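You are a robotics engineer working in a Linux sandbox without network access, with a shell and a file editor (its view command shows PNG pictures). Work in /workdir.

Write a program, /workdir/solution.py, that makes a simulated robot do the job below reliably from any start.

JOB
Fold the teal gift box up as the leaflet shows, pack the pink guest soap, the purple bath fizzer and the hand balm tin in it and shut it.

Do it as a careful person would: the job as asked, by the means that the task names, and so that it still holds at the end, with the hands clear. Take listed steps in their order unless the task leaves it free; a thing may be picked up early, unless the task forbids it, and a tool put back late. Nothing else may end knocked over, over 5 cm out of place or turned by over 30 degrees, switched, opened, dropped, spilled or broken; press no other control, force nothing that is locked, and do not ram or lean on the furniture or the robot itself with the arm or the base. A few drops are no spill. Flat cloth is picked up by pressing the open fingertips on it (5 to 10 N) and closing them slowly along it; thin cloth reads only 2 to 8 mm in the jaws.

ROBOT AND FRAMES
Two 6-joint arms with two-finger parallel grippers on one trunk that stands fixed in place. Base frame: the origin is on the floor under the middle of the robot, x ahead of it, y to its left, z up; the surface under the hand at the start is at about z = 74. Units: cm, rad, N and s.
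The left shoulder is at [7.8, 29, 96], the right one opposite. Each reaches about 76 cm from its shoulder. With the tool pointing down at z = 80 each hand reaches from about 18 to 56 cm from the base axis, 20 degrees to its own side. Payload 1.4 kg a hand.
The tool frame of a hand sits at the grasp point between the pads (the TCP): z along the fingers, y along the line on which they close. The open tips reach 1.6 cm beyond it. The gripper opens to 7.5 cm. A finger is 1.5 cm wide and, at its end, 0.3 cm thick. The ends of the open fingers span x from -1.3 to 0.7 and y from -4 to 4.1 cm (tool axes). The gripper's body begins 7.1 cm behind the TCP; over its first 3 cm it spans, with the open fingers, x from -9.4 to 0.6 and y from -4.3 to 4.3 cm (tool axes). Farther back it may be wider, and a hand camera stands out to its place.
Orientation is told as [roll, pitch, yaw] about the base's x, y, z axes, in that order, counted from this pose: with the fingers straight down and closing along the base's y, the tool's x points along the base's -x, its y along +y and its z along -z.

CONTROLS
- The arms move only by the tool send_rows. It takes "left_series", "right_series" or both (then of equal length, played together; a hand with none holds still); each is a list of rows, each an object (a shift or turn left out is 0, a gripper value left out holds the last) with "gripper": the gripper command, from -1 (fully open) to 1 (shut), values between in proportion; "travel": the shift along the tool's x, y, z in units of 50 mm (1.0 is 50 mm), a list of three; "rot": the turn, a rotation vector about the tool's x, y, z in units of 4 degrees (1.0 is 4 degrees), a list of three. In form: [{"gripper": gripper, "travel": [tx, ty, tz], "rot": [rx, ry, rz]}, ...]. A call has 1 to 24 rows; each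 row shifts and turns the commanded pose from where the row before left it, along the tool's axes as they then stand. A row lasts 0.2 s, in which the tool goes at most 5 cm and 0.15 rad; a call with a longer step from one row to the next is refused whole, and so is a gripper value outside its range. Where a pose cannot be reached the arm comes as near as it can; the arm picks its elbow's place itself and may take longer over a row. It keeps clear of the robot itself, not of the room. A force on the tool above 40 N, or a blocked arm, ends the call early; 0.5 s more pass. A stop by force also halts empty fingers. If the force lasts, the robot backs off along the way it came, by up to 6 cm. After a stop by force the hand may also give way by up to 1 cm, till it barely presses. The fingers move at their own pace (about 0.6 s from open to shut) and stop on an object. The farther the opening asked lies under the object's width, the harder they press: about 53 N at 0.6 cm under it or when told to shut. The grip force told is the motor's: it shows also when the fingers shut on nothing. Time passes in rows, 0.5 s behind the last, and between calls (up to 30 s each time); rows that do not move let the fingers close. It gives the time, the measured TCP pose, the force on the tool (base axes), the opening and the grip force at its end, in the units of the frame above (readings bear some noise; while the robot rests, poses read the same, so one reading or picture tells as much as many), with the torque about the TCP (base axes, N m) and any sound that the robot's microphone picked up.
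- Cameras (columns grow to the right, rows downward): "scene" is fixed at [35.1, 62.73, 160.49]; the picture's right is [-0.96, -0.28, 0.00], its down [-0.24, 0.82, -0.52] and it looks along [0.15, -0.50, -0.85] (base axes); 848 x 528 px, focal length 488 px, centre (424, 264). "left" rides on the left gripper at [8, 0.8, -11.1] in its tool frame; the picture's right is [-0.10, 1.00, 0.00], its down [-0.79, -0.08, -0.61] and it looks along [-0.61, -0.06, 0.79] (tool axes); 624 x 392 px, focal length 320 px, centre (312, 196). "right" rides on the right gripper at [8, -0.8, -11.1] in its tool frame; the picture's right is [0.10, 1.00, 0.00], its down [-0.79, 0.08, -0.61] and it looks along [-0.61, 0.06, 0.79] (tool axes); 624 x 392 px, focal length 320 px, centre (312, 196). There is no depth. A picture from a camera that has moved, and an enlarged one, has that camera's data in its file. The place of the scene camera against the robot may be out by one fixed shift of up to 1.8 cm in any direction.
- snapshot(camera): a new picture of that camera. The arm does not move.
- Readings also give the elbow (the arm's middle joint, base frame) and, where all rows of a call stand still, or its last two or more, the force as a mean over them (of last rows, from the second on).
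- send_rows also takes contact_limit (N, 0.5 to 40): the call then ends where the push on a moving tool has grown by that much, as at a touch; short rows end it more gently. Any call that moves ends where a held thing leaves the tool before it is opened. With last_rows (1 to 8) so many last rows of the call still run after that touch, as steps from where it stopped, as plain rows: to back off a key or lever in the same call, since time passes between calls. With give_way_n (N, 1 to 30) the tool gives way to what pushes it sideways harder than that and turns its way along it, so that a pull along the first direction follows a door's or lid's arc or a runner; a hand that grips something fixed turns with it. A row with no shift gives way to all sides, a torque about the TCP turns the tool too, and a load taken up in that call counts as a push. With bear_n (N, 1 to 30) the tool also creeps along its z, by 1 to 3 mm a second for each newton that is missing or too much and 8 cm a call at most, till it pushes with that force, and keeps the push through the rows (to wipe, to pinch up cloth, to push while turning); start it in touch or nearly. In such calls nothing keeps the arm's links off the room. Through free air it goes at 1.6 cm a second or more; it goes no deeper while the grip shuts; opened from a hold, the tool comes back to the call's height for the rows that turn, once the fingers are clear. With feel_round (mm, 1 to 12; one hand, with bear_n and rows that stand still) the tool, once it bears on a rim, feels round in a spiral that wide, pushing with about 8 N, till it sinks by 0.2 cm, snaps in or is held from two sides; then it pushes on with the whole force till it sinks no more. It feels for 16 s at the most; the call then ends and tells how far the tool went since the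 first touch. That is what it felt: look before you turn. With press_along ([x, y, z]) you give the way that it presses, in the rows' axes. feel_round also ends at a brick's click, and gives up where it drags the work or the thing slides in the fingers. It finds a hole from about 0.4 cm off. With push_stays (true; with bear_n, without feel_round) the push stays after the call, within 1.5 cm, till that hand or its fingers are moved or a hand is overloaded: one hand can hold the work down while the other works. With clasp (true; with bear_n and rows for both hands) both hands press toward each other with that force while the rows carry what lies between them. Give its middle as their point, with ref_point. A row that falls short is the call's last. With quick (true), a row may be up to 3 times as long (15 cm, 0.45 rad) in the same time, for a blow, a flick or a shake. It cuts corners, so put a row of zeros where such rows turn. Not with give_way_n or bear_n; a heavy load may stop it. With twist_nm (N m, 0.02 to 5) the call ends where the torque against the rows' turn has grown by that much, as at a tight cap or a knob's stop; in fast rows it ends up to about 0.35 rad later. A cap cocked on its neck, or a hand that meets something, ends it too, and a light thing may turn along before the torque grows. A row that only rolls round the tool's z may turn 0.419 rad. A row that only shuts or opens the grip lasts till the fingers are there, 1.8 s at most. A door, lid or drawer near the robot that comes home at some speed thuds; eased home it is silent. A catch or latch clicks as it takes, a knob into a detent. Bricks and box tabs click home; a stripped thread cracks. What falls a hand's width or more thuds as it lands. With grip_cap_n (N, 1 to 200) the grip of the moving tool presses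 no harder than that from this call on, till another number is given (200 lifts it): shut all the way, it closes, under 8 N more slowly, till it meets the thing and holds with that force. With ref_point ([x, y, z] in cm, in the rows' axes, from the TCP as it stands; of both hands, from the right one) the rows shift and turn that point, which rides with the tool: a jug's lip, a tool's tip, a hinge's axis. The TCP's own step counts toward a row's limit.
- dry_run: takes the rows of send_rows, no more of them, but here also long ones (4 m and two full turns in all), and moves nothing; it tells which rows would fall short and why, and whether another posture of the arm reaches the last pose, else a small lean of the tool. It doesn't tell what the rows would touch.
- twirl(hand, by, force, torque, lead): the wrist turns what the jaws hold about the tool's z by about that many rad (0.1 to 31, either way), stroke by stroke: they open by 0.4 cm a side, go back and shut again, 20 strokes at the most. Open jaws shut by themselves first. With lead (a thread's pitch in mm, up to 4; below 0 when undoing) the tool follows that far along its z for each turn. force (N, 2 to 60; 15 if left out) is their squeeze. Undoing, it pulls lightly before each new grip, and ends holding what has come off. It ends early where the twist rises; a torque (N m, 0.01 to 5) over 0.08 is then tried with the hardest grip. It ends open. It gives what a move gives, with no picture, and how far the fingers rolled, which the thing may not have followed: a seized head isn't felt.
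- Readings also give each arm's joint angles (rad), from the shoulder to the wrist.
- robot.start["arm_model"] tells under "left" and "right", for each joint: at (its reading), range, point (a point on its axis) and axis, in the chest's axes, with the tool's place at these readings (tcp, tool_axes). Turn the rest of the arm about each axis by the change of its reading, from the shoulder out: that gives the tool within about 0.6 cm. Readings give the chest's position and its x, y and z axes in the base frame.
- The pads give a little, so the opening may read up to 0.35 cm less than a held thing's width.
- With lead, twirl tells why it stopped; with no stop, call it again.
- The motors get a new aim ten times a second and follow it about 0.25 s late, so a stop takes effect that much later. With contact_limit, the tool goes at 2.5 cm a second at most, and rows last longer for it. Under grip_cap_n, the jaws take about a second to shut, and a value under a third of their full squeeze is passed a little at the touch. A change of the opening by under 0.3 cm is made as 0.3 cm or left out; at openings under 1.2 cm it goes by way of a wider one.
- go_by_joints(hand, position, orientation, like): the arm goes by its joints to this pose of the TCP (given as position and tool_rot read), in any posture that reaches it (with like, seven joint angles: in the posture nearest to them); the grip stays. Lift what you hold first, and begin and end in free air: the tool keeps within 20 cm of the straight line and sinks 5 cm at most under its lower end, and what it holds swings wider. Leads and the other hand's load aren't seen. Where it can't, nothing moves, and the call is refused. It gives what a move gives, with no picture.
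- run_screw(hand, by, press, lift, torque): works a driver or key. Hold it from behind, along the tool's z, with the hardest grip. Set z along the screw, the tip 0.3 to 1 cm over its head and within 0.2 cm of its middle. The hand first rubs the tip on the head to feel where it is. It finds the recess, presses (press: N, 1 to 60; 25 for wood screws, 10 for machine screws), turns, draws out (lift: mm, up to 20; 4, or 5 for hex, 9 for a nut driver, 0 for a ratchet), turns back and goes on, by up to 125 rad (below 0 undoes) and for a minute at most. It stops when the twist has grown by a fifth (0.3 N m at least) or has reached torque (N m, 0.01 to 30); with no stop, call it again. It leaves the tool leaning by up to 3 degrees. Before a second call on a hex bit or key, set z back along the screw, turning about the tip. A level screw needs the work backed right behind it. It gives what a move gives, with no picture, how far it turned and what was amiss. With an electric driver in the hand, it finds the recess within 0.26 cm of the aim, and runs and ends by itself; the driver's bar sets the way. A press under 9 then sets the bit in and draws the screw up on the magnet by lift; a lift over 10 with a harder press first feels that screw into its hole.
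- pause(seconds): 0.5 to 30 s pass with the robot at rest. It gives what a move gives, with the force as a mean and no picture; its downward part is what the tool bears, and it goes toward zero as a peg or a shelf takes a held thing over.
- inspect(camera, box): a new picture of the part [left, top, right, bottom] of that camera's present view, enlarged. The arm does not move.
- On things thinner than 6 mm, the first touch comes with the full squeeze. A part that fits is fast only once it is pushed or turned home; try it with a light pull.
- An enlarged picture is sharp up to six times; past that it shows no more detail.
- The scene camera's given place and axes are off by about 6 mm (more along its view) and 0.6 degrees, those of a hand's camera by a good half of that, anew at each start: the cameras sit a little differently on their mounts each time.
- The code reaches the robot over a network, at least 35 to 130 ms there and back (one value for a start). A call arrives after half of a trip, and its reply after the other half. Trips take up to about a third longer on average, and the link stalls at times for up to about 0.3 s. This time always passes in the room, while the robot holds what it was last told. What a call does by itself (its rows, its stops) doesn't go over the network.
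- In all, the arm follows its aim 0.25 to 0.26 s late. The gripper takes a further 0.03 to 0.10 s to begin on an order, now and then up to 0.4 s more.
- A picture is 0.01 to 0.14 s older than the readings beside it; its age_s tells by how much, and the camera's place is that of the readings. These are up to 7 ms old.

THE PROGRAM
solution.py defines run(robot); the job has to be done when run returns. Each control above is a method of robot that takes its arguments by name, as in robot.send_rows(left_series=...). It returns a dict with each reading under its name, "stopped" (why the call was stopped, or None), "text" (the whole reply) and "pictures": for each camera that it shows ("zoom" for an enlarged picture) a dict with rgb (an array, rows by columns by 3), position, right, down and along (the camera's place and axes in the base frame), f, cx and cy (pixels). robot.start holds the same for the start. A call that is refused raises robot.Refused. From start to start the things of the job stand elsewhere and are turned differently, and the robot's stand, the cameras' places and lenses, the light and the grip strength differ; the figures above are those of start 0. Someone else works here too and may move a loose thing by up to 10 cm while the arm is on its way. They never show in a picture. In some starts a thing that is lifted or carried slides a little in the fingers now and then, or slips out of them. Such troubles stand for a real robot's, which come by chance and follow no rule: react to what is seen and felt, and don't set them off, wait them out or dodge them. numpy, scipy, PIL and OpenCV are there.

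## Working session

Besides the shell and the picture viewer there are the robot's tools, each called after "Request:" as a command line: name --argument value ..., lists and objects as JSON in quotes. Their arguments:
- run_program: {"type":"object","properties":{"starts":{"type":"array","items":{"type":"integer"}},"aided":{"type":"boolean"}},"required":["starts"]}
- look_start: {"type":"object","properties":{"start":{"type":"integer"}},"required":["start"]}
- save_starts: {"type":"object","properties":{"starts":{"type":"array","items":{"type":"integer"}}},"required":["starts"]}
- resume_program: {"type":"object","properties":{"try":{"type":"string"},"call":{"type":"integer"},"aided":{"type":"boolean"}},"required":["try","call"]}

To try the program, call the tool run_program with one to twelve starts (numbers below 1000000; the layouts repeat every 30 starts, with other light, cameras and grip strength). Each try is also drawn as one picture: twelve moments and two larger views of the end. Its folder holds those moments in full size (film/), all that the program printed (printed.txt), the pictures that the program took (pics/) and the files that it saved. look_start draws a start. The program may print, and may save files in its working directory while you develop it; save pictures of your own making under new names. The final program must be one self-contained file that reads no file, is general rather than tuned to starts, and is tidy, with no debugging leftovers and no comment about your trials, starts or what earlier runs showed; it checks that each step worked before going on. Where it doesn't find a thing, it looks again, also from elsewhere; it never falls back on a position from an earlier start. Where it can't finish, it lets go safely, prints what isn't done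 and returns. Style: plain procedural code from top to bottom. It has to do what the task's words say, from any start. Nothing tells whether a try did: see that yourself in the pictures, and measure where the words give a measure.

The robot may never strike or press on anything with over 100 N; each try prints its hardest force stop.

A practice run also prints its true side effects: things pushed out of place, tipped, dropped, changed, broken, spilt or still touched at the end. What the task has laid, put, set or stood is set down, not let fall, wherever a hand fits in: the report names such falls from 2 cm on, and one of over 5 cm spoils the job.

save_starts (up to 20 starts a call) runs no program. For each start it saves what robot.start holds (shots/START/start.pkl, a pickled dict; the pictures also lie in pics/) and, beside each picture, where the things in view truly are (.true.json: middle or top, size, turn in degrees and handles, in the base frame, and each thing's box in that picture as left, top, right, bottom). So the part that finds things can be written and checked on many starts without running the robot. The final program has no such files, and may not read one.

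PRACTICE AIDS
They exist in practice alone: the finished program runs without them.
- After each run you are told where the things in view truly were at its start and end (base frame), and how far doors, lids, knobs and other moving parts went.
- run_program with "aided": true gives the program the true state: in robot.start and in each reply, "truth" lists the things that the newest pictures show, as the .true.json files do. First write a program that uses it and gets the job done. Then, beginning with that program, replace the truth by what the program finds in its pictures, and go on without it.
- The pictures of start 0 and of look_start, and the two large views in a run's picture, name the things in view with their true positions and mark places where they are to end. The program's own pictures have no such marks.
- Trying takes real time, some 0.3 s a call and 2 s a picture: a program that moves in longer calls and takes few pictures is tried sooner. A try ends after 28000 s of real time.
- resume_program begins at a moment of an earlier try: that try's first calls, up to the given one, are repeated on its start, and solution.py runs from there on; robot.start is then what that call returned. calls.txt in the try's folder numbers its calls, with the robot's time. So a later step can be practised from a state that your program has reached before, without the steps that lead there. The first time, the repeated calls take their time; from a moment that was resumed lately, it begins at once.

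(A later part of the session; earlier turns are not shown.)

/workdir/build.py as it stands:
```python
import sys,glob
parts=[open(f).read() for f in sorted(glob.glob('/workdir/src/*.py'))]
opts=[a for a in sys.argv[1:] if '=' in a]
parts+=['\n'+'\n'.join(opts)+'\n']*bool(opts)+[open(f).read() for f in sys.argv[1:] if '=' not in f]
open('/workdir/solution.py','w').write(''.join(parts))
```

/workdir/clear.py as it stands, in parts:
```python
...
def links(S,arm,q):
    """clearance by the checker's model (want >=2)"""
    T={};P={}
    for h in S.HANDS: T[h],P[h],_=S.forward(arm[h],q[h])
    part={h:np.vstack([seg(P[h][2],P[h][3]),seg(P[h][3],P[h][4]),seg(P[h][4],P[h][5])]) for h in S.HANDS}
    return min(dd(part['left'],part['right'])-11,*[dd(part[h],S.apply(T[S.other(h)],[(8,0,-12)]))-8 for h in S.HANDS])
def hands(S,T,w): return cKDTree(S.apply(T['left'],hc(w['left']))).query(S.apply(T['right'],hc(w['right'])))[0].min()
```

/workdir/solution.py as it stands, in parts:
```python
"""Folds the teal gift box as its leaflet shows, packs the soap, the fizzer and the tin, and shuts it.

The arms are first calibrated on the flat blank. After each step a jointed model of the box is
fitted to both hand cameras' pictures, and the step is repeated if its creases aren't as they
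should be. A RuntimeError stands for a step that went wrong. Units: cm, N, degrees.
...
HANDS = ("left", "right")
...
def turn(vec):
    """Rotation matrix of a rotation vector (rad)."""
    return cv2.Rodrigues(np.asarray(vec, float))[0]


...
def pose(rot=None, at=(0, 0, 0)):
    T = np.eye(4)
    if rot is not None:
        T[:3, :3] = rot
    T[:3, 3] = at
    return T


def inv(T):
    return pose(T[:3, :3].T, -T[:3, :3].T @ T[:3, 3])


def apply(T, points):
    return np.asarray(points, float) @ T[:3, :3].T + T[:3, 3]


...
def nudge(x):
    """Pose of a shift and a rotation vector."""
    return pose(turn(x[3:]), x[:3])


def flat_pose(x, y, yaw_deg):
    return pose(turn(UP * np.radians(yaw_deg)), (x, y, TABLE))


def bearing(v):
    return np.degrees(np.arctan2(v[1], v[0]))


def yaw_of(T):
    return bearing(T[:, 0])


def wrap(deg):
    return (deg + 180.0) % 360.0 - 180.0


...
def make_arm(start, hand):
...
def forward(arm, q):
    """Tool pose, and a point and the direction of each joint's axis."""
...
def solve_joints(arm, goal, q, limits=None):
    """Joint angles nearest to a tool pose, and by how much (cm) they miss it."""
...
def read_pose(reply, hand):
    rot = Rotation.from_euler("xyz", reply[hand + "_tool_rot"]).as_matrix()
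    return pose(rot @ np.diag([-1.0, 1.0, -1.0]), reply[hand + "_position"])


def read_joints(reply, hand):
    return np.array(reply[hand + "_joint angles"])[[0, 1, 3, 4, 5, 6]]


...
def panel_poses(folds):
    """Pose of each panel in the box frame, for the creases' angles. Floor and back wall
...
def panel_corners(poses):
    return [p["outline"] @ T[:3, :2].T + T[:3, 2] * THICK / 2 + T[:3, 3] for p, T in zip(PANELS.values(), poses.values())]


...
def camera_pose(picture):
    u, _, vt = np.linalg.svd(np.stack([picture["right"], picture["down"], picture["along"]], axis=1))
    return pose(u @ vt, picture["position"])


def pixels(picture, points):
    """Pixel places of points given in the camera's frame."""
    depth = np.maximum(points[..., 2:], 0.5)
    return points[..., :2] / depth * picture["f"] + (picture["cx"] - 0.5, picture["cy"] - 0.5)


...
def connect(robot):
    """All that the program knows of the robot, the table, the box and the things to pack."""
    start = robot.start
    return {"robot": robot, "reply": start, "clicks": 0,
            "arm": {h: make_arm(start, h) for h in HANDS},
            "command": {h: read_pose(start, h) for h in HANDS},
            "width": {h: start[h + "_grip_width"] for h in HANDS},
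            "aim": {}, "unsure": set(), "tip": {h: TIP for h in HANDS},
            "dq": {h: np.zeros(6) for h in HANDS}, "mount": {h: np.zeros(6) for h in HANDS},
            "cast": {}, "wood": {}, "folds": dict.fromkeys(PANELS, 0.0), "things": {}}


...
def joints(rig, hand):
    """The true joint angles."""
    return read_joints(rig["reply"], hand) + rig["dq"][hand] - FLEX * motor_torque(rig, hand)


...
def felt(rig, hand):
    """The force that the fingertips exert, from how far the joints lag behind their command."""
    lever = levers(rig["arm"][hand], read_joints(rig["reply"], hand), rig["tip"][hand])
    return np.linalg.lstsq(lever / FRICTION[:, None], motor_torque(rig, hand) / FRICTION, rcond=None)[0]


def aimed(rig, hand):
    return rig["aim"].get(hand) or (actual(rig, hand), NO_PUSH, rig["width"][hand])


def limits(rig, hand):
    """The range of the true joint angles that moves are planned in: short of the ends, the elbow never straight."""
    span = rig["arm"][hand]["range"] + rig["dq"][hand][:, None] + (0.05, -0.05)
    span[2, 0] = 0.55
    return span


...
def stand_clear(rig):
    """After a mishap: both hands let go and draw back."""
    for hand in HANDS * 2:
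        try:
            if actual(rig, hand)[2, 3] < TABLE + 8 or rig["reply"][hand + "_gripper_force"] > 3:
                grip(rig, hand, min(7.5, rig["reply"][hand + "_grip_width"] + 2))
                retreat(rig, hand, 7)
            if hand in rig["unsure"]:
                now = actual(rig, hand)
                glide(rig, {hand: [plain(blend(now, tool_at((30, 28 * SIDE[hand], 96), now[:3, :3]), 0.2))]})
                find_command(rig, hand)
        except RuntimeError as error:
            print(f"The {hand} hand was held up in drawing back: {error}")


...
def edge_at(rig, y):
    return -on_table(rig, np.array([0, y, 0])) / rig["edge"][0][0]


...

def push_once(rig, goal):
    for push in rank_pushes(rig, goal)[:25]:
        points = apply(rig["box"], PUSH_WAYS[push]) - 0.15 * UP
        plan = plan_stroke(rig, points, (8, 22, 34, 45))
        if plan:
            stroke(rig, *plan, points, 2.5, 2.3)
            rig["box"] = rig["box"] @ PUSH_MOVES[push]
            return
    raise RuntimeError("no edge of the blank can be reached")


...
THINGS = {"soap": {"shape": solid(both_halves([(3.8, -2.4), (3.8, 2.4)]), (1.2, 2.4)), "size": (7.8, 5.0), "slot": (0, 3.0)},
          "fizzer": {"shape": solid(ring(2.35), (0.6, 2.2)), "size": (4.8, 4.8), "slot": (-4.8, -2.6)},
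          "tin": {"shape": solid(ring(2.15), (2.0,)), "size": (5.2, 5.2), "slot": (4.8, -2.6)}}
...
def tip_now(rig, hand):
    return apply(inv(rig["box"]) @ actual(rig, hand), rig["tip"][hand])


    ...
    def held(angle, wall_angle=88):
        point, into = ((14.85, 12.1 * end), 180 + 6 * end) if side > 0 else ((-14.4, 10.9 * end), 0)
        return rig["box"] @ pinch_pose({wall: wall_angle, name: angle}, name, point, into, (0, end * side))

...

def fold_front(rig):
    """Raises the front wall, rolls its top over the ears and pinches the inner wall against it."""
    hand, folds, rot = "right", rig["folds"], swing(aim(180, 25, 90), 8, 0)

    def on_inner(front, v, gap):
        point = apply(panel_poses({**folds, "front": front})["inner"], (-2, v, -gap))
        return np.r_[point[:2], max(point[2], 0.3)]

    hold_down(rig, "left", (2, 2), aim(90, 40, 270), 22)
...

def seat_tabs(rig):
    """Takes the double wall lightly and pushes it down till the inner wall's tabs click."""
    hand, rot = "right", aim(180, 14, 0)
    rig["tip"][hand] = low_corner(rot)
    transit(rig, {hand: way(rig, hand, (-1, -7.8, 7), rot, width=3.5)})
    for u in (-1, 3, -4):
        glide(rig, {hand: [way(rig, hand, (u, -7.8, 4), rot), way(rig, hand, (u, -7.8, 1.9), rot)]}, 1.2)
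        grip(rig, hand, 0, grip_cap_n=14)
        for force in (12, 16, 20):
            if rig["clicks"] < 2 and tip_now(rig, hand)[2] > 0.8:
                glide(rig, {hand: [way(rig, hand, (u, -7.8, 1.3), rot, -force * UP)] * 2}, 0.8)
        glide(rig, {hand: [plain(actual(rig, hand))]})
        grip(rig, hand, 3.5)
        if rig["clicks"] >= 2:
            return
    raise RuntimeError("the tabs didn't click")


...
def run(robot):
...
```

```bash
cd /workdir; wc -l src/*; cat > harness.py <<'E'

# ======== dev harness
import pickle,sys,time,os
np.set_printoptions(precision=1,suppress=True,linewidth=200)
G_=globals(); G_.setdefault('OVERRIDE',0); G_.setdefault('RESUME',None); G_.setdefault('UNTIL',99); G_.setdefault('MAXSTEPS',999)
LOG=open('log.txt','w'); STEPS=open('steps.txt','w'); D={'stage':0,'k':0,'skip':0,'n':0,'old':{},'steps':0}
def fmt(a): return re.sub(r'\[ ','[',re.sub(r' +',' ',' '.join(map(str,a)))).replace(' ]',']')
def vlog(*a): STEPS.write(fmt(a)+'\n'); STEPS.flush()
def log(*a): LOG.write(fmt(a)+'\n'); LOG.flush(); vlog(*a)
_print=print
def print(*a): _print(*a); log('!!',*a)
NAMES={'left side':'side-','right side':'side+','left front ear':'front ear-','right front ear':'front ear+','left back ear':'back ear-','right back ear':'back ear+','front wall':'front','wall top':'top','inner wall':'inner','back wall':'back','lid':'lid','left lid wing':'wing-','right lid wing':'wing+','lid flap':'flap'}
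ITEMS={'soap':'pink guest soap','fizzer':'purple bath fizzer','tin':'hand balm tin'}
def sh(n): return n.replace('front ear','fe').replace('back ear','be')
class Count:
    def __init__(s,robot,n=0): s.r=robot; s.n=n; s.start=robot.start; s.Refused=robot.Refused; s.truth={}; s.note(robot.start)
    def note(s,r):
        for t in r.get('truth',[]): s.truth[t['name']]=t
        for l in r.get('text','').split('\n'):
            if 'heard' in l: log('  SOUND',r.get('time_s'),l[:100])
            if 'short by' in l or 'stopped' in l[:12]: log('  STOP',r.get('time_s'),l[:220])
    def __getattr__(s,k):
        f=getattr(s.r,k)
        def g(**kw):
            s.n+=1; r=f(**kw); s.note(r); return r
        return g
def truth(rig):
    T=rig['robot'].truth
    if 'teal gift box' not in T: return None,None
    b=T['teal gift box']; f={NAMES[t['name'][14:]]:t['now'] for t in T.values() if 'now' in t}; f['floor']=0
    if b['tilt']>8 and abs(b['tilt']-f.get('back',0))<5: f['floor']=b['tilt']; f['back']-=b['tilt']
    off=rig.get('off',(0,0,0)); B=flat_pose(b['centre'][0]+off[0],b['centre'][1]+off[1],b['yaw']+off[2])
    return B@pose(None,(0,-8.15*(1-np.cos(np.radians(f['floor']))),0)),f
def packed(p): return {**{k:v for k,v in p.items() if k not in('rgb','votes','ridge')},'jpg':cv2.imencode('.png',p['rgb'])[1]}
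def wrapf(name):
    def deco(g):
        f=G_[name]; G_[name]=lambda *a,**k: g(f,*a,**k)
    return deco
def callers():
    f=sys._getframe(); out=[]
    while f:
        if f.f_code.co_name not in('callers','<lambda>','_','glide'): out.append(f'{f.f_code.co_name}:{f.f_lineno-f.f_code.co_firstlineno}')
        f=f.f_back
    return '<'.join(out[:2])
@wrapf('glide')
def _(f,rig,paths,*a,**k):
    for h,p in paths.items():
        q=joints(rig,h); worst=(0,None)
        for w in p:
            q,m=solve_joints(rig['arm'][h],w[0],q,limits(rig,h)); worst=max(worst,(m,q),key=lambda x:x[0])
        if worst[0]>.4: log('  MISS',h,round(worst[0],1),np.round(worst[1],2).tolist(),callers())
    try: f(rig,paths,*a,**k)
    finally:
        if 'box' in rig and 'transit' not in callers():
            B=rig['box']; s=f"   {rig['reply']['time_s']:.0f} {callers().split('<')[0]}"
            for h in paths: s+=f" {h[0].upper()}{tip_now(rig,h)} F{B[:3,:3].T@felt(rig,h)}"
            T,A=truth(rig)
            if T is not None:
                E=inv(B)@T; s+=f" box{E[:2,3]} {yaw_of(E):.0f} t{rig['robot'].truth['teal gift box']['tilt']} "+' '.join(f"{sh(n)}={v:.0f}" for n,v in A.items() if abs(v-D['old'].get(n,0))>1.5)
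                D['old'].update({n:v for n,v in A.items() if abs(v-D['old'].get(n,0))>1.5})
            vlog(s)
@wrapf('grip')
def _(f,rig,h,w,**k):
    r=f(rig,h,w,**k)
    if w==0: vlog('   grip',h,r)
    return r
@wrapf('take')
def _(f,rig,h):
    p=f(rig,h); D.setdefault('pics',[]).append(p); D['pics']=D['pics'][-2:]; return p
@wrapf('agreement')
def _(f,*a): D['agree']=f(*a); return D['agree']
@wrapf('look')
def _(f,rig,expected):
    if D['skip']: return
    before=(rig['box'],dict(rig['folds'])); t=time.process_time()
    try: f(rig,expected)
    except RuntimeError as e:
        log('  LOOK FAILED',e)
        if not OVERRIDE: raise
    finally:
        T,A=truth(rig); D['n']+=1
        pickle.dump({'pics':[packed(p) for p in D['pics']],'before':before,'expected':expected,'truth':(T,A),'wood':rig['wood'],'after':(rig['box'],rig['folds'])},open(f"look_{rig['robot'].n:03d}.pkl",'wb'))
    s=f"  look{rig['robot'].n} {rig['box'][:2,3]} {yaw_of(rig['box']):.0f} ag{D['agree']:.2f}"
    if T is None: log(s,*[f"{sh(n)}={rig['folds'][n]:.0f}" for n in expected]); return
    E=inv(T)@rig['box']
    log(s,f"err{E[:2,3]} {yaw_of(E):.1f}",*[f"{sh(n)}={rig['folds'][n]:.0f}/{A.get(n,0):.0f}" for n in A if n in expected or abs(rig['folds'][n]-A[n])>12])
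    if OVERRIDE:
        if np.linalg.norm(E[:2,3])>1.5 or abs(yaw_of(E))>4: rig['box']=T; log('  OVERRIDE pose')
        for n in A:
            if abs(rig['folds'][n]-A[n])>(6 if n in expected else 15): rig['folds'][n]=A[n]; log('  OVERRIDE',n)
@wrapf('find_thing')
def _(f,rig,p,name):
    r=f(rig,p,name); t=rig['robot'].truth.get(ITEMS[name])
    pickle.dump({'pic':packed(p),'wood':rig['wood'],'edge':rig['edge'],'box':rig['box'],'off':rig.get('off'),'truth':{n:rig['robot'].truth.get(v) for n,v in ITEMS.items()}},open(f"thing_{rig['robot'].n:03d}.pkl",'wb'))
    e=r and t and np.r_[r[0][:2,3]-t['centre'][:2]-rig['off'][:2],wrap(2*(yaw_of(r[0])-t['yaw']))/2*(name=='soap')]
    (log if 'carry' in callers() or (r and t and np.abs(e/(1,1,5)).max()>1) else vlog)(f"  thing{rig['robot'].n}",name,r and (r[0][:2,3],round(yaw_of(r[0])),int(r[1])),'err',e)
    return r
@wrapf('map_table')
def _(f,rig,pics):
    pickle.dump({'pics':[packed(p) for p in pics],'wood':rig['wood'],'box':rig['box']},open('map.pkl','wb')); f(rig,pics)
    b=rig['robot'].truth.get('teal gift box')
    if b: rig['off']=np.r_[rig['box'][:2,3]-b['centre'][:2],wrap(yaw_of(rig['box'])-b['yaw'])]
    log('box',rig['box'][:2,3],round(yaw_of(rig['box'])),'off',rig.get('off'),'edge',round(edge_at(rig,0),1),round(bearing(rig['edge'][0]),1),'dq',*[np.degrees(rig['dq'][h]) for h in HANDS],'misfit',np.array(D['misfits']).max().round(1),len(D['misfits']))
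@wrapf('calibrate')
def _(f,*a): r=f(*a); D['misfits']=r[1]; return r
@wrapf('stroke')
def _(f,rig,h,rot,pts,*a): log('  stroke',h,pts[0][:2],pts[-1][:2],'lean',round(np.degrees(np.arccos(-rot[2,2])))); f(rig,h,rot,pts,*a)
@wrapf('push_once')
def _(f,rig,g): f(rig,g); log('  predicted',rig['box'][:2,3],round(yaw_of(rig['box'])))
@wrapf('push_blank')
def _(f,*a):
    if not D['skip']: f(*a)
def save(rig,tag):
    name=f"{D['stage']}.{D['k']}"; pickle.dump(({k:v for k,v in rig.items() if k!='robot'}|{'reply':{k:v for k,v in rig['reply'].items() if k!='pictures'}},rig['robot'].n,rig['robot'].truth),open(f'cp_{name}.pkl','wb'))
    log(f"CP {name} call {rig['robot'].n} t{rig['reply']['time_s']:.0f}",tag)
def load(rig):
    r,n,tr=pickle.load(open(f'/workdir/runs/{RESUME[0]}/cp_{RESUME[1]}.pkl','rb')); rig.update(r); rig['robot'].n=n; rig['robot'].truth={**tr,**rig['robot'].truth}
@wrapf('carry_out')
def _(f,rig,what,*a,**k):
    if what not in('pushing the blank','moving the box'):
        D['k']+=1
        if D['skip']>D['k']: return
        if D['skip']: D['skip']=0; load(rig)
        D['steps']+=1; save(rig,what)
        if D['steps']>MAXSTEPS: raise SystemExit
    f(rig,what,*a,**k)
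for i_,n_ in enumerate(['get_bearings','clear_table','fold_sides','fold_ears','fold_front_wall','fold_lid','pack','shut']):
    @wrapf(n_)
    def _(f,rig,i=i_,n=n_):
        D['stage'],D['k']=i,0
        if RESUME:
            s,k=map(int,RESUME[1].split('.'))
            if i<s: return
            if i==s: load(rig); D['skip']=k
        if i and not D['skip']: save(rig,n)
        if i>UNTIL: raise SystemExit
        f(rig)
@wrapf('run')
def _(f,robot):
    t=time.time()
    try: f(Count(robot))
    except SystemExit: pass
    log('END wall',round(time.time()-t),'cpu',round(time.process_time()))
E
cat > mock.py <<'E'
"""Kinematic stand-in for smoke tests: python3 mock.py START"""
import sys,os,pickle,copy,numpy as np,cv2,time,json,inspect
N=int(sys.argv[1]); sys.path.insert(0,'/workdir'); os.makedirs(f'/tmp/mock/{N}',exist_ok=True); os.chdir(f'/tmp/mock/{N}')
import solution as S, clear
from scipy.spatial.transform import Rotation
EDGE={0:(24,-3),1:(36,8),2:(20,-6),3:(30,5),4:(20,-5),5:(21,-3),6:(19,0),7:(18,0),8:(30,-3),9:(27,5),10:(24,3),11:(25,-2),12:(24,4),13:(24,-5),14:(25,-5),15:(29,-7),16:(22,0),17:(24,0),18:(21,0),19:(24,-4)}[N%30]
class Robot:
    class Refused(Exception): pass
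    def __init__(s,n):
        s.start=pickle.load(open(f'/workdir/shots/{n}/start.pkl','rb')); th=[]
        for m in (n%30,n%30+30):
            for c in ['scene','left','right']:
                if os.path.exists(f'/workdir/shots/{m}'): th+=json.load(open(f'/workdir/shots/{m}/pics/000_{c}.true.json'))['things']
        T={t['name']:t for t in th[::-1]}; s.start.pop('truth',None); b=T['teal gift box']; s.B=S.flat_pose(*b['centre'][:2],b['yaw']); s.folds={}
        s.things={n:S.flat_pose(*T[v]['centre'][:2],T[v]['yaw']) for n,v in S.ITEMS.items()}
        s.arm={h:S.make_arm(s.start,h) for h in S.HANDS}; s.q={h:S.read_joints(s.start,h) for h in S.HANDS}
        s.cmd={h:S.read_pose(s.start,h) for h in S.HANDS}; s.w={h:7.5 for h in S.HANDS}; s.t=0; s.qr=dict(s.q); s.held=None
        s.M={h:S.inv(s.cmd[h])@S.camera_pose(s.start['pictures'][h]) for h in S.HANDS}
    def reply(s):
        r={'time_s':s.t,'stopped':None,'text':'','pictures':{}}; fn=[f.f_code.co_name for f,_ in __import__('traceback').walk_stack(sys._getframe())]
        for h in S.HANDS:
            T=S.forward(s.arm[h],s.qr[h])[0]; r[h+'_position']=T[:3,3]; r[h+'_tool_rot']=Rotation.from_matrix(T[:3,:3]@np.diag([-1.,1,-1])).as_euler('xyz')
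            r[h+'_joint angles']=np.insert(s.qr[h],2,0); r[h+'_grip_width']=max(s.w[h],.85 if 'fold_front' in fn else .22); r[h+'_gripper_force']=0; r[h+'_force']=[0,0,0]
        if 'seat_tabs' in fn and 'transit' not in fn: r['text']='heard: click'
        if s.w['right']>5: s.held=None
        elif s.held: s.things[s.held[0]]=T@s.held[1]
        elif 'carry' in fn:
            for n,P in s.things.items():
                if np.linalg.norm(P[:3,3]-S.apply(T,S.TIP))<2: s.held=(n,S.inv(T)@P)
        if s.held: r['right_grip_width']=4.9
        return r
    def send_rows(s,left_series=None,right_series=None,**kw):
        n=len(left_series or right_series); assert 1<=n<=24; g1=g2=g3=99; short=0
        for k in range(n):
            for h,rows in (('left',left_series),('right',right_series)):
                if not rows: continue
                r=rows[k]; tr=np.array(r['travel'])*5; ro=np.radians(np.array(r['rot'])*4); assert np.linalg.norm(tr)<=5.001 and np.linalg.norm(ro)<=.1501,(tr,ro)
                s.cmd[h]=s.cmd[h]@S.pose(S.turn(ro),tr); s.w[h]=(1-r['gripper'])*3.75
                s.q[h],m=S.solve_joints(s.arm[h],s.cmd[h],s.q[h]); short=max(short,m)
                P=S.apply(s.cmd[h],S.HAND_POINTS); g3=min(g3,np.maximum(P[:,0]-17.5,P[:,2]-89).min())
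            g1=min(g1,clear.links(S,s.arm,s.q))
        T={h:S.aimed(s.rig,h)[0] for h in S.HANDS}; g2=clear.hands(S,T,s.w)
        for h in S.HANDS: s.qr[h]=S.solve_joints(s.arm[h],T[h],s.q[h])[0]-s.rig['dq'][h] if h in s.rig['aim'] else s.q[h]
        if g1<2 or g2<2 or g3<1.5 or short>.4: S.log(f'MOCK t{s.t:.0f} links {g1:.1f} hands {g2:.1f} stand {g3:.1f} short {short:.1f}',' < '.join([f'{f.f_code.co_name}:{l-f.f_code.co_firstlineno}' for f,l in __import__('traceback').walk_stack(sys._getframe()) if 'solution' in f.f_code.co_filename and f.f_code.co_name not in ('send','glide','_','<lambda>','g')][:3]))
        s.t+=.55+.2*n; return s.reply()
    def snapshot(s,camera):
        p=dict(s.start['pictures'][camera]); s.t+=.1
        if camera!='scene':
            C=S.forward(s.arm[camera],s.qr[camera])[0]@s.M[camera]; p.update(position=C[:3,3],right=C[:3,0],down=C[:3,1],along=C[:3,2])
        C=S.camera_pose(p); H,W=p['rgb'].shape[:2]; u,v=np.meshgrid(np.arange(W)+.5-p['cx'],np.arange(H)+.5-p['cy']); d=np.stack([u,v,u*0+p['f']],-1)@C[:3,:3].T
        G=S.apply(S.inv(S.flat_pose(EDGE[0],0,EDGE[1])),C[:3,3]+d*((74-C[2,3])/np.minimum(d[...,2:],-1e-3)))
        im=np.zeros_like(p['rgb']); im[:]=(160,138,100); im[(G[...,0]<0)|(G[...,1]<-50)]=(100,78,50); im[(G[...,0]>41)&(G[...,1]>3)&(G[...,1]<43)]=(200,200,200)
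        def poly(P,c):
            P=S.apply(S.inv(C),P)
            if (P[:,2]>1).all(): cv2.fillConvexPoly(im,cv2.convexHull((S.pixels(p,P)*16).astype(np.int32)),c,cv2.LINE_AA,4)
        for P in S.panel_corners(S.panel_poses(s.folds)): poly(S.apply(s.B,P),(55,110,115))
        for n,c in (('soap',(200,165,170)),('fizzer',(150,120,190)),('tin',(200,180,90))): poly(S.apply(s.things[n],S.THINGS[n]['shape']),c)
        if camera!='scene':
            for y in (-1,1): poly(S.apply(C@S.inv(s.M[camera]),[(.55,y*(s.w[camera]/2+.15),1.6),(.55,y*s.w[camera]/2,-5),(.55,y*(s.w[camera]/2+2),-5),(-8,y*s.w[camera]/2,-5)]),(30,30,30))
        p['rgb']=im; return {'pictures':{camera:p,'zoom':p},'text':'','time_s':s.t}
r=Robot(N)
@S.wrapf('send')
def _(f,rig,*a,**k): r.rig=rig; return f(rig,*a,**k)
rng=np.random.default_rng(N)
@S.wrapf('look')
def _(f,rig,e):
    r.B=rig['box']; r.folds={**rig['folds'],**e}; f(rig,e)
@S.wrapf('fit_box')
def _(f,pics,box,folds,names): return f(pics,box,folds,names) if os.environ.get('FIT') else (1,r.B,dict(r.folds))
@S.wrapf('push_once')
def _(f,rig,g): f(rig,g); rig['box']=rig['box']@S.nudge(rng.normal(size=6)*(.6,.6,0,0,0,.04))
@S.wrapf('stroke')
def _(f,rig,h,rot,pts,press,drag):
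    f(rig,h,rot,pts,press,drag)
    for n,P in r.things.items():
        if pts[0][2]>75 and np.linalg.norm(P[:2,3]-pts[0][:2])<2: P[:3,3]+=pts[-1]-pts[0]
S.run(r); S.log('sim',r.t)
E
python3 build.py harness.py; time FIT=1 python3 mock.py 18; cat /tmp/mock/18/log.txt
```

```text
  179 src/a_core.py
   91 src/b_model.py
  160 src/c_vis.py
   82 src/c_vis_old.txt
  205 src/d_move.py
  132 src/e_cal.py
  112 src/f_look.py
  170 src/g_table.py
  198 src/h_things.py
  332 src/i_fold.py
   98 src/j_main.py
 1759 total
The box is folded, packed and shut.
box [41.6 11.7] 17 off None edge 21.2 0.0 dq [-0.1 -0.1 -0.1 0.2 0.1 0.1] [0.1 -0.2 0.1 -0.1 -0. -0.] misfit 0.6 14
CP 1.0 call 34 t57 clear_table
 thing38 soap (array([29.4, -14.3]), 67, 12921) err None
 thing48 fizzer (array([48.7, -14.1]), 0, 6480) err None
 MISS right 1.2 [0.52, 0.63, 1.04, 1.48, 1.52, 0.53] transit:11<find_things:5
 thing60 tin (array([52.6, -26.1]), 0, 4138) err None
 MISS right 1.2 [0.52, 0.63, 1.04, 1.48, 1.52, 0.53] transit:11<find_things:5
CP 2.0 call 70 t111 fold_sides
 look73 [41.6 11.8] 17 ag1.00
CP 2.1 call 73 t113 starting a side's crease
 look85 [41.5 12.] 17 ag1.00
CP 2.2 call 85 t140 starting a side's crease
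 look97 [41.5 12.1] 17 ag1.00
CP 2.3 call 97 t166 a side wall
 look114 [41.4 12.3] 17 ag1.00 side-=87 fe-=-37 be-=-39
CP 2.4 call 114 t200 a side wall
MOCK t225 links 4.9 hands 9.5 stand 11.2 short 0.7 fold_side:16 < carry_out:7 < fold_sides:8
 look132 [41.4 12.4] 18 ag1.00 side+=87 fe+=-39 be+=-39
CP 3.0 call 132 t236 fold_ears
CP 3.1 call 132 t236 an ear
 look144 [41.4 12.6] 18 ag1.00 be+=82
CP 3.2 call 144 t266 an ear
 look156 [41.3 12.7] 18 ag1.00 fe-=82
CP 3.3 call 156 t292 an ear
 look166 [39.5 -6.9] -8 ag1.00
 look178 [39.5 -6.8] -8 ag1.00 fe+=82
CP 3.4 call 178 t342 an ear
 look190 [39.5 -6.7] -8 ag1.00 be-=89
CP 4.0 call 190 t369 fold_front_wall
CP 4.1 call 190 t369 starting the front crease
MOCK t383 links -2.0 hands 7.3 stand 6.0 short 0.0 break_crease:6 < carry_out:7 < fold_front_wall:2
 look201 [39.5 -6.6] -8 ag1.00
CP 4.2 call 201 t394 the front wall
 look219 [39.5 -6.5] -8 ag1.00 front=89 top=82 inner=98
CP 4.3 call 219 t432 the tabs
 SOUND 436.8499999999999 heard: click
 SOUND 437.5999999999999 heard: click
 SOUND 438.3499999999999 heard: click
 SOUND 439.0999999999999 heard: click
 look227 [39.5 -6.3] -8 ag1.00 front=89 top=81 inner=98
CP 5.0 call 227 t442 fold_lid
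CP 5.1 call 227 t442 starting a crease of the lid
 MISS right 2.2 [1.02, 0.84, 0.82, 1.48, 1.66, -0.43] break_crease:6<carry_out:7
 look238 [39.5 -6.2] -8 ag1.00
CP 5.2 call 238 t467 starting a crease of the lid
 look249 [39.6 -6.1] -8 ag1.00
CP 5.3 call 249 t491 starting a crease of the lid
 look260 [39.6 -6.] -8 ag1.00
CP 5.4 call 260 t516 the back wall
 look269 [39.6 -5.9] -8 ag1.00 floor=29
CP 5.5 call 269 t542 a wing
MOCK t550 links 1.3 hands 14.7 stand 5.2 short 0.0 transit:11 < catch_edge:5 < raise_panel:7
MOCK t559 links 0.4 hands 9.9 stand 8.7 short 0.0 raise_panel:19 < fold_lid_panel:10 < carry_out:7
MOCK t562 links 0.8 hands 7.1 stand 11.9 short 0.0 fold_lid_panel:14 < carry_out:7 < fold_lid:8
MOCK t568 links 2.0 hands 6.7 stand 13.1 short 0.0 fold_lid_panel:14 < carry_out:7 < fold_lid:8
MOCK t569 links 0.9 hands 10.1 stand 10.1 short 0.0 fold_lid_panel:14 < carry_out:7 < fold_lid:8
MOCK t570 links 0.3 hands 21.0 stand 9.0 short 0.0 transit:11 < look:3 < carry_out:12
 look287 [39.5 -5.8] -8 ag1.00 wing-=92
CP 5.6 call 287 t577 a wing
 look296 [40. -7.9] 6 ag1.00
 look314 [40. -7.8] 6 ag1.00 wing+=96
CP 5.7 call 314 t623 the flap
 look327 [40. -7.7] 6 ag1.00 flap=66
CP 5.8 call 327 t648 setting the tray down
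 look336 [40. -7.6] 6 ag1.00 floor=0 back=29
CP 6.0 call 336 t664 pack
 MISS right 1.2 [0.52, 0.63, 1.04, 1.48, 1.52, 0.53] transit:11<find_things:5
 thing342 soap (array([35.9, -38.]), 0, 13105) err None
 thing352 fizzer (array([46., -38.]), 0, 6435) err None
 thing362 tin (array([54., -38.]), 0, 4157) err None
 MISS right 1.2 [0.52, 0.63, 1.04, 1.48, 1.52, 0.53] transit:11<find_things:5
 look375 [40. -7.5] 6 ag0.98
CP 7.0 call 375 t728 shut
CP 7.1 call 375 t728 the lid
 look393 [40. -7.4] 6 ag0.96 back=89 lid=92 flap=86
!! The box is folded, packed and shut.
END wall 15 cpu 16
sim 759.0000000000008
real	0m15.864s
user	0m15.839s
sys	0m0.139s
```

```bash
cd /workdir; cat > mockall.sh <<'E'
#!/bin/bash
export OMP_NUM_THREADS=1 OPENBLAS_NUM_THREADS=1
L=${@:-$(seq 0 19)}
echo $L | tr ' ' '\n' | xargs -P2 -I{} sh -c 'python3 /workdir/mock.py {} > /tmp/mock/out{}.txt 2>&1'
for n in $L; do echo "$n: $(tail -1 /tmp/mock/out$n.txt | cut -c1-110) $(grep -c predicted /tmp/mock/$n/log.txt) pushes $(grep -c stroke /tmp/mock/$n/log.txt) strokes $(tail -1 /tmp/mock/$n/log.txt | cut -c1-8)"; done
python3 - $L <<'P'
import sys,re,collections
W=collections.defaultdict(dict)
for n in sys.argv[1:]:
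    cp='0'
    for l in open(f'/tmp/mock/{n}/log.txt'):
        if l.startswith('CP'): cp=l.split()[1]
        m=re.match(r' MISS (\w+) ([\d.]+) \[.*\] (.*)',l)
        if m: k=(cp,'miss '+m[1],m[3]); W[k][n]=max(W[k].get(n,0),float(m[2]))
        m=re.match(r'MOCK t\d+ links (\S+) hands (\S+) stand (\S+) short (\S+) (\S+ < \S+)',l)
        if m:
            for nm,v,bad,f in (('links',m[1],float(m[1])<1.5,min),('hands',m[2],float(m[2])<1.5,min),('stand',m[3],float(m[3])<1.5,min),('short',m[4],float(m[4])>.4,max)):
                if bad: k=(cp,nm,m[5].replace(' ','')); W[k][n]=f(W[k].get(n,float(v)),float(v))
for k in sorted(W): print(*k,len(W[k]),' '.join(f'{n}:{v}' for n,v in list(W[k].items())[:7]))
P
E
chmod +x mockall.sh; time ./mockall.sh
```

```text
0: The box is folded, packed and shut. 2 pushes 2 strokes sim 804.
1: Stopped, since the tin didn't get to its place. Not done: making room, the side walls, the ears, the front wal 0 pushes 8 strokes sim 278.
2: The box is folded, packed and shut. 3 pushes 3 strokes sim 809.
3: The box is folded, packed and shut. 1 pushes 1 strokes sim 807.
4: Stopped, since the tin didn't get to its place. Not done: packing, shutting the box. 1 pushes 9 strokes sim 815.
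5: The box is folded, packed and shut. 4 pushes 5 strokes sim 831.
6: The box is folded, packed and shut. 0 pushes 0 strokes sim 749.
7: The box is folded, packed and shut. 5 pushes 5 strokes sim 840.
8: The box is folded, packed and shut. 9 pushes 9 strokes sim 898.
9: The box is folded, packed and shut. 1 pushes 2 strokes sim 799.
10: Stopped, since the tin didn't get to its place. Not done: packing, shutting the box. 1 pushes 8 strokes sim 817.
11: The box is folded, packed and shut. 3 pushes 3 strokes sim 820.
12: The box is folded, packed and shut. 2 pushes 2 strokes sim 788.
13: The box is folded, packed and shut. 2 pushes 2 strokes sim 796.
14: The box is folded, packed and shut. 2 pushes 2 strokes sim 803.
15: The box is folded, packed and shut. 9 pushes 10 strokes sim 936.
16: The box is folded, packed and shut. 2 pushes 3 strokes sim 802.
17: The box is folded, packed and shut. 1 pushes 1 strokes sim 773.
18: The box is folded, packed and shut. 0 pushes 0 strokes sim 759.
19: The box is folded, packed and shut. 2 pushes 3 strokes sim 794.
0 miss right transit:11<get_bearings:5 1 1:4.4
0 miss right transit:11<make_room:4 1 1:4.3
0 miss right transit:11<spot_blank:8 1 1:5.0
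0 miss right transit:11<survey:13 9 0:0.6 1:4.5 3:1.6 7:1.3 8:1.6 11:0.8 14:1.6
0 short transit:11<make_room:4 1 1:6.3
0 short transit:11<spot_blank:8 1 1:6.2
0 short transit:11<survey:13 2 1:4.9 7:0.8
1.0 miss right transit:11<find_things:5 20 0:1.2 1:1.2 2:1.1 3:1.2 4:1.2 5:1.1 6:1.2
2.3 stand catch_edge:9<raise_panel:7 2 5:1.3 7:1.2
2.4 short fold_side:16<carry_out:7 7 4:0.5 5:0.7 12:0.7 16:1.0 17:0.5 18:0.7 19:0.7
4.1 links break_crease:6<carry_out:7 19 0:-1.9 2:-2.0 3:-1.1 4:-2.0 5:-2.0 6:-2.0 7:-2.1
4.2 stand fold_front:11<carry_out:7 3 3:-0.0 8:-0.6 15:-0.5
4.2 stand transit:11<fold_front:10 3 3:-0.0 8:-0.6 15:-0.5
5.1 miss right break_crease:6<carry_out:7 19 0:2.1 2:2.0 3:3.0 4:2.0 5:2.0 6:2.0 7:2.0
5.5 links catch_edge:13<raise_panel:7 3 3:0.8 8:-0.3 15:-0.4
5.5 links catch_edge:14<raise_panel:7 5 3:0.0 8:-1.1 9:1.2 11:1.3 15:-1.1
5.5 links catch_edge:9<raise_panel:7 3 3:-0.1 8:-1.5 15:-1.6
5.5 links fold_lid_panel:14<carry_out:7 19 0:0.3 2:1.1 3:-2.3 4:1.1 5:1.1 6:1.0 7:1.0
5.5 links raise_panel:19<fold_lid_panel:10 19 0:-0.1 2:0.7 3:-2.6 4:0.7 5:0.7 6:0.7 7:0.6
5.5 links transit:11<catch_edge:5 9 0:1.1 3:-3.1 8:-3.7 9:0.3 11:0.4 13:0.8 14:-0.1
5.5 links transit:11<look:3 19 0:0.1 2:0.6 3:-2.3 4:0.6 5:0.6 6:0.6 7:0.5
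6.0 miss right transit:11<find_things:5 19 0:1.2 2:1.1 3:1.2 4:1.2 5:1.1 6:1.2 7:1.2
real	2m44.684s
user	5m13.584s
sys	0m2.110s
```

```bash
cd /workdir; head -22 /tmp/mock/1/log.txt | cut -c1-140; grep -E "thing|stroke" /tmp/mock/4/log.txt | head -12;  grep -E "thing|stroke" /tmp/mock/10/log.txt | head -9; grep -E "predicted|stroke" /tmp/mock/15/log.txt; head -3 /tmp/mock/3/log.txt /tmp/mock/7/log.txt | cut -c1-140
```

```text
 MISS right 1.6 [0.59, 0.87, 1.06, 1.48, 1.32, 0.58] transit:11<survey:13
 MISS right 2.6 [0.87, 0.76, 1.21, 1.01, 1.58, -0.45] transit:11<survey:13
 MISS right 3.9 [0.93, 0.76, 1.41, 1.01, 1.8, -0.59] transit:11<survey:13
MOCK t43 links 15.5 hands 13.8 stand 9.4 short 3.2 transit:11 < survey:13 < get_bearings:3
 MISS right 3.1 [0.88, 0.8, 1.33, 1.01, 1.67, -0.35] transit:11<survey:13
MOCK t46 links 15.5 hands 17.9 stand 8.8 short 4.9 transit:11 < survey:13 < get_bearings:3
 MISS right 4.5 [0.69, 0.04, 1.89, 1.01, 1.48, 0.71] transit:11<survey:13
!! Trouble with finding the blank: the right camera didn't make out the blank.
 MISS right 5.0 [0.77, 0.3, 1.59, 1.01, 1.48, 0.81] transit:11<spot_blank:8
MOCK t63 links 21.0 hands 23.1 stand 17.2 short 5.8 transit:11 < spot_blank:8 < get_bearings:3
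 MISS right 4.9 [0.31, -0.05, 1.99, 1.01, 1.53, 0.33] transit:11<spot_blank:8
MOCK t66 links 21.0 hands 43.1 stand 16.8 short 6.2 transit:11 < spot_blank:8 < get_bearings:3
 MISS right 4.3 [0.21, -0.09, 2.03, 1.01, 1.55, 0.12] transit:11<make_room:4
MOCK t71 links 37.2 hands 55.1 stand 14.9 short 6.3 transit:11 < make_room:4 < survey:5
 MISS right 1.6 [0.59, 0.87, 1.06, 1.48, 1.32, 0.58] transit:11<survey:13
 MISS right 2.5 [0.87, 0.77, 1.18, 1.03, 1.58, -0.45] transit:11<survey:13
 MISS right 3.7 [0.93, 0.77, 1.39, 1.03, 1.8, -0.58] transit:11<survey:13
MOCK t119 links 15.0 hands 13.8 stand 9.1 short 3.0 transit:11 < survey:13 < get_bearings:3
 MISS right 2.9 [0.88, 0.81, 1.31, 1.03, 1.67, -0.35] transit:11<survey:13
MOCK t122 links 15.0 hands 17.9 stand 8.5 short 4.6 transit:11 < survey:13 < get_bearings:3
 MISS right 4.4 [0.69, 0.04, 1.88, 1.02, 1.48, 0.71] transit:11<survey:13
 MISS right 4.4 [0.58, 0.01, 1.71, 1.48, 1.64, 0.86] transit:11<get_bearings:5
 stroke right [28.9 -8.7] [34.3 -17.1] lean 8
 thing44 soap (array([33.9, -16.4]), 30, 12964) err None
 thing54 tin (array([44.9, -24.1]), 0, 4301) err None
 MISS right 1.2 [0.52, 0.63, 1.04, 1.48, 1.52, 0.53] transit:11<find_things:5
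 thing66 fizzer (array([62.5, -15.2]), 0, 6830) err None
 MISS right 1.2 [0.52, 0.63, 1.04, 1.48, 1.52, 0.53] transit:11<find_things:5
 stroke left [60.9 16.3] [57.1 14.1] lean 22
 MISS right 1.2 [0.52, 0.63, 1.04, 1.48, 1.52, 0.53] transit:11<find_things:5
 thing356 soap (array([36., -38.]), 0, 12952) err None
 thing366 fizzer (array([54., -38.]), 0, 6388) err None
 stroke right [45.5 -37.5] [41.2 -28.5] lean 8
 stroke right [41.3 -28.3] [36.5 -19.6] lean 8
 thing39 fizzer (array([33.1, -13.9]), 0, 6419) err None
 thing49 tin (array([49.3, -18.9]), 0, 4313) err None
 MISS right 1.2 [0.52, 0.63, 1.04, 1.48, 1.52, 0.53] transit:11<find_things:5
 thing61 soap (array([43.9, -3.4]), 65, 12583) err None
 MISS right 1.2 [0.52, 0.63, 1.04, 1.48, 1.52, 0.53] transit:11<find_things:5
 stroke left [32.5 56.3] [33.1 40.3] lean 8
 MISS right 1.2 [0.52, 0.63, 1.04, 1.48, 1.52, 0.53] transit:11<find_things:5
 thing360 soap (array([54., -38.]), 0, 12831) err None
 thing370 fizzer (array([36., -38.]), 0, 6613) err None
 stroke left [66.4 4.] [59.8 -3.5] lean 40
 stroke left [53.4 6.6] [34.1 14.1] lean 8
 predicted [45.6 36.2] 118
 stroke left [42.2 53.2] [55.3 37.1] lean 8
 predicted [50.1 21.9] 89
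 stroke left [55.1 38.1] [57.6 17.5] lean 8
 predicted [45.1 7.4] 57
 stroke right [31.8 -4.8] [36.1 3.1] lean 8
 predicted [48.5 13.7] 61
 stroke left [61.2 27.] [58.6 15.4] lean 8
 predicted [44.4 7.8] 46
 stroke right [32.2 -3.1] [39.9 1.3] lean 8
 predicted [49.9 12.9] 49
 stroke right [54. -7.] [45.9 -3.7] lean 8
 predicted [47.4 15.] 35
 stroke left [43. 47.5] [45.7 39.] lean 8
 predicted [48.3 9.] 28
 stroke right [46. -11.1] [39.1 -5.6] lean 8
 predicted [45.7 11.9] 19
==> /tmp/mock/3/log.txt <==
 MISS right 1.6 [0.59, 0.86, 1.07, 1.48, 1.32, 0.58] transit:11<survey:13
box [48.8 18.6] 22 off None edge 30.4 5.5 dq [-0.2 -0.1 -0.1 0.2 0.1 0.1] [0.1 -0. 0.1 -0.4 -0.1 -0.1] misfit 2.1 13
CP 1.0 call 35 t60 clear_table

==> /tmp/mock/7/log.txt <==
 MISS right 1.3 [0.66, 0.71, 1.35, 1.36, 1.3, 0.64] transit:11<survey:13
 MISS right 0.9 [0.73, 0.76, 1.24, 1.36, 1.37, 0.38] transit:11<survey:13
MOCK t38 links 22.1 hands 13.7 stand 14.6 short 0.8 transit:11 < survey:13 < get_bearings:3
```

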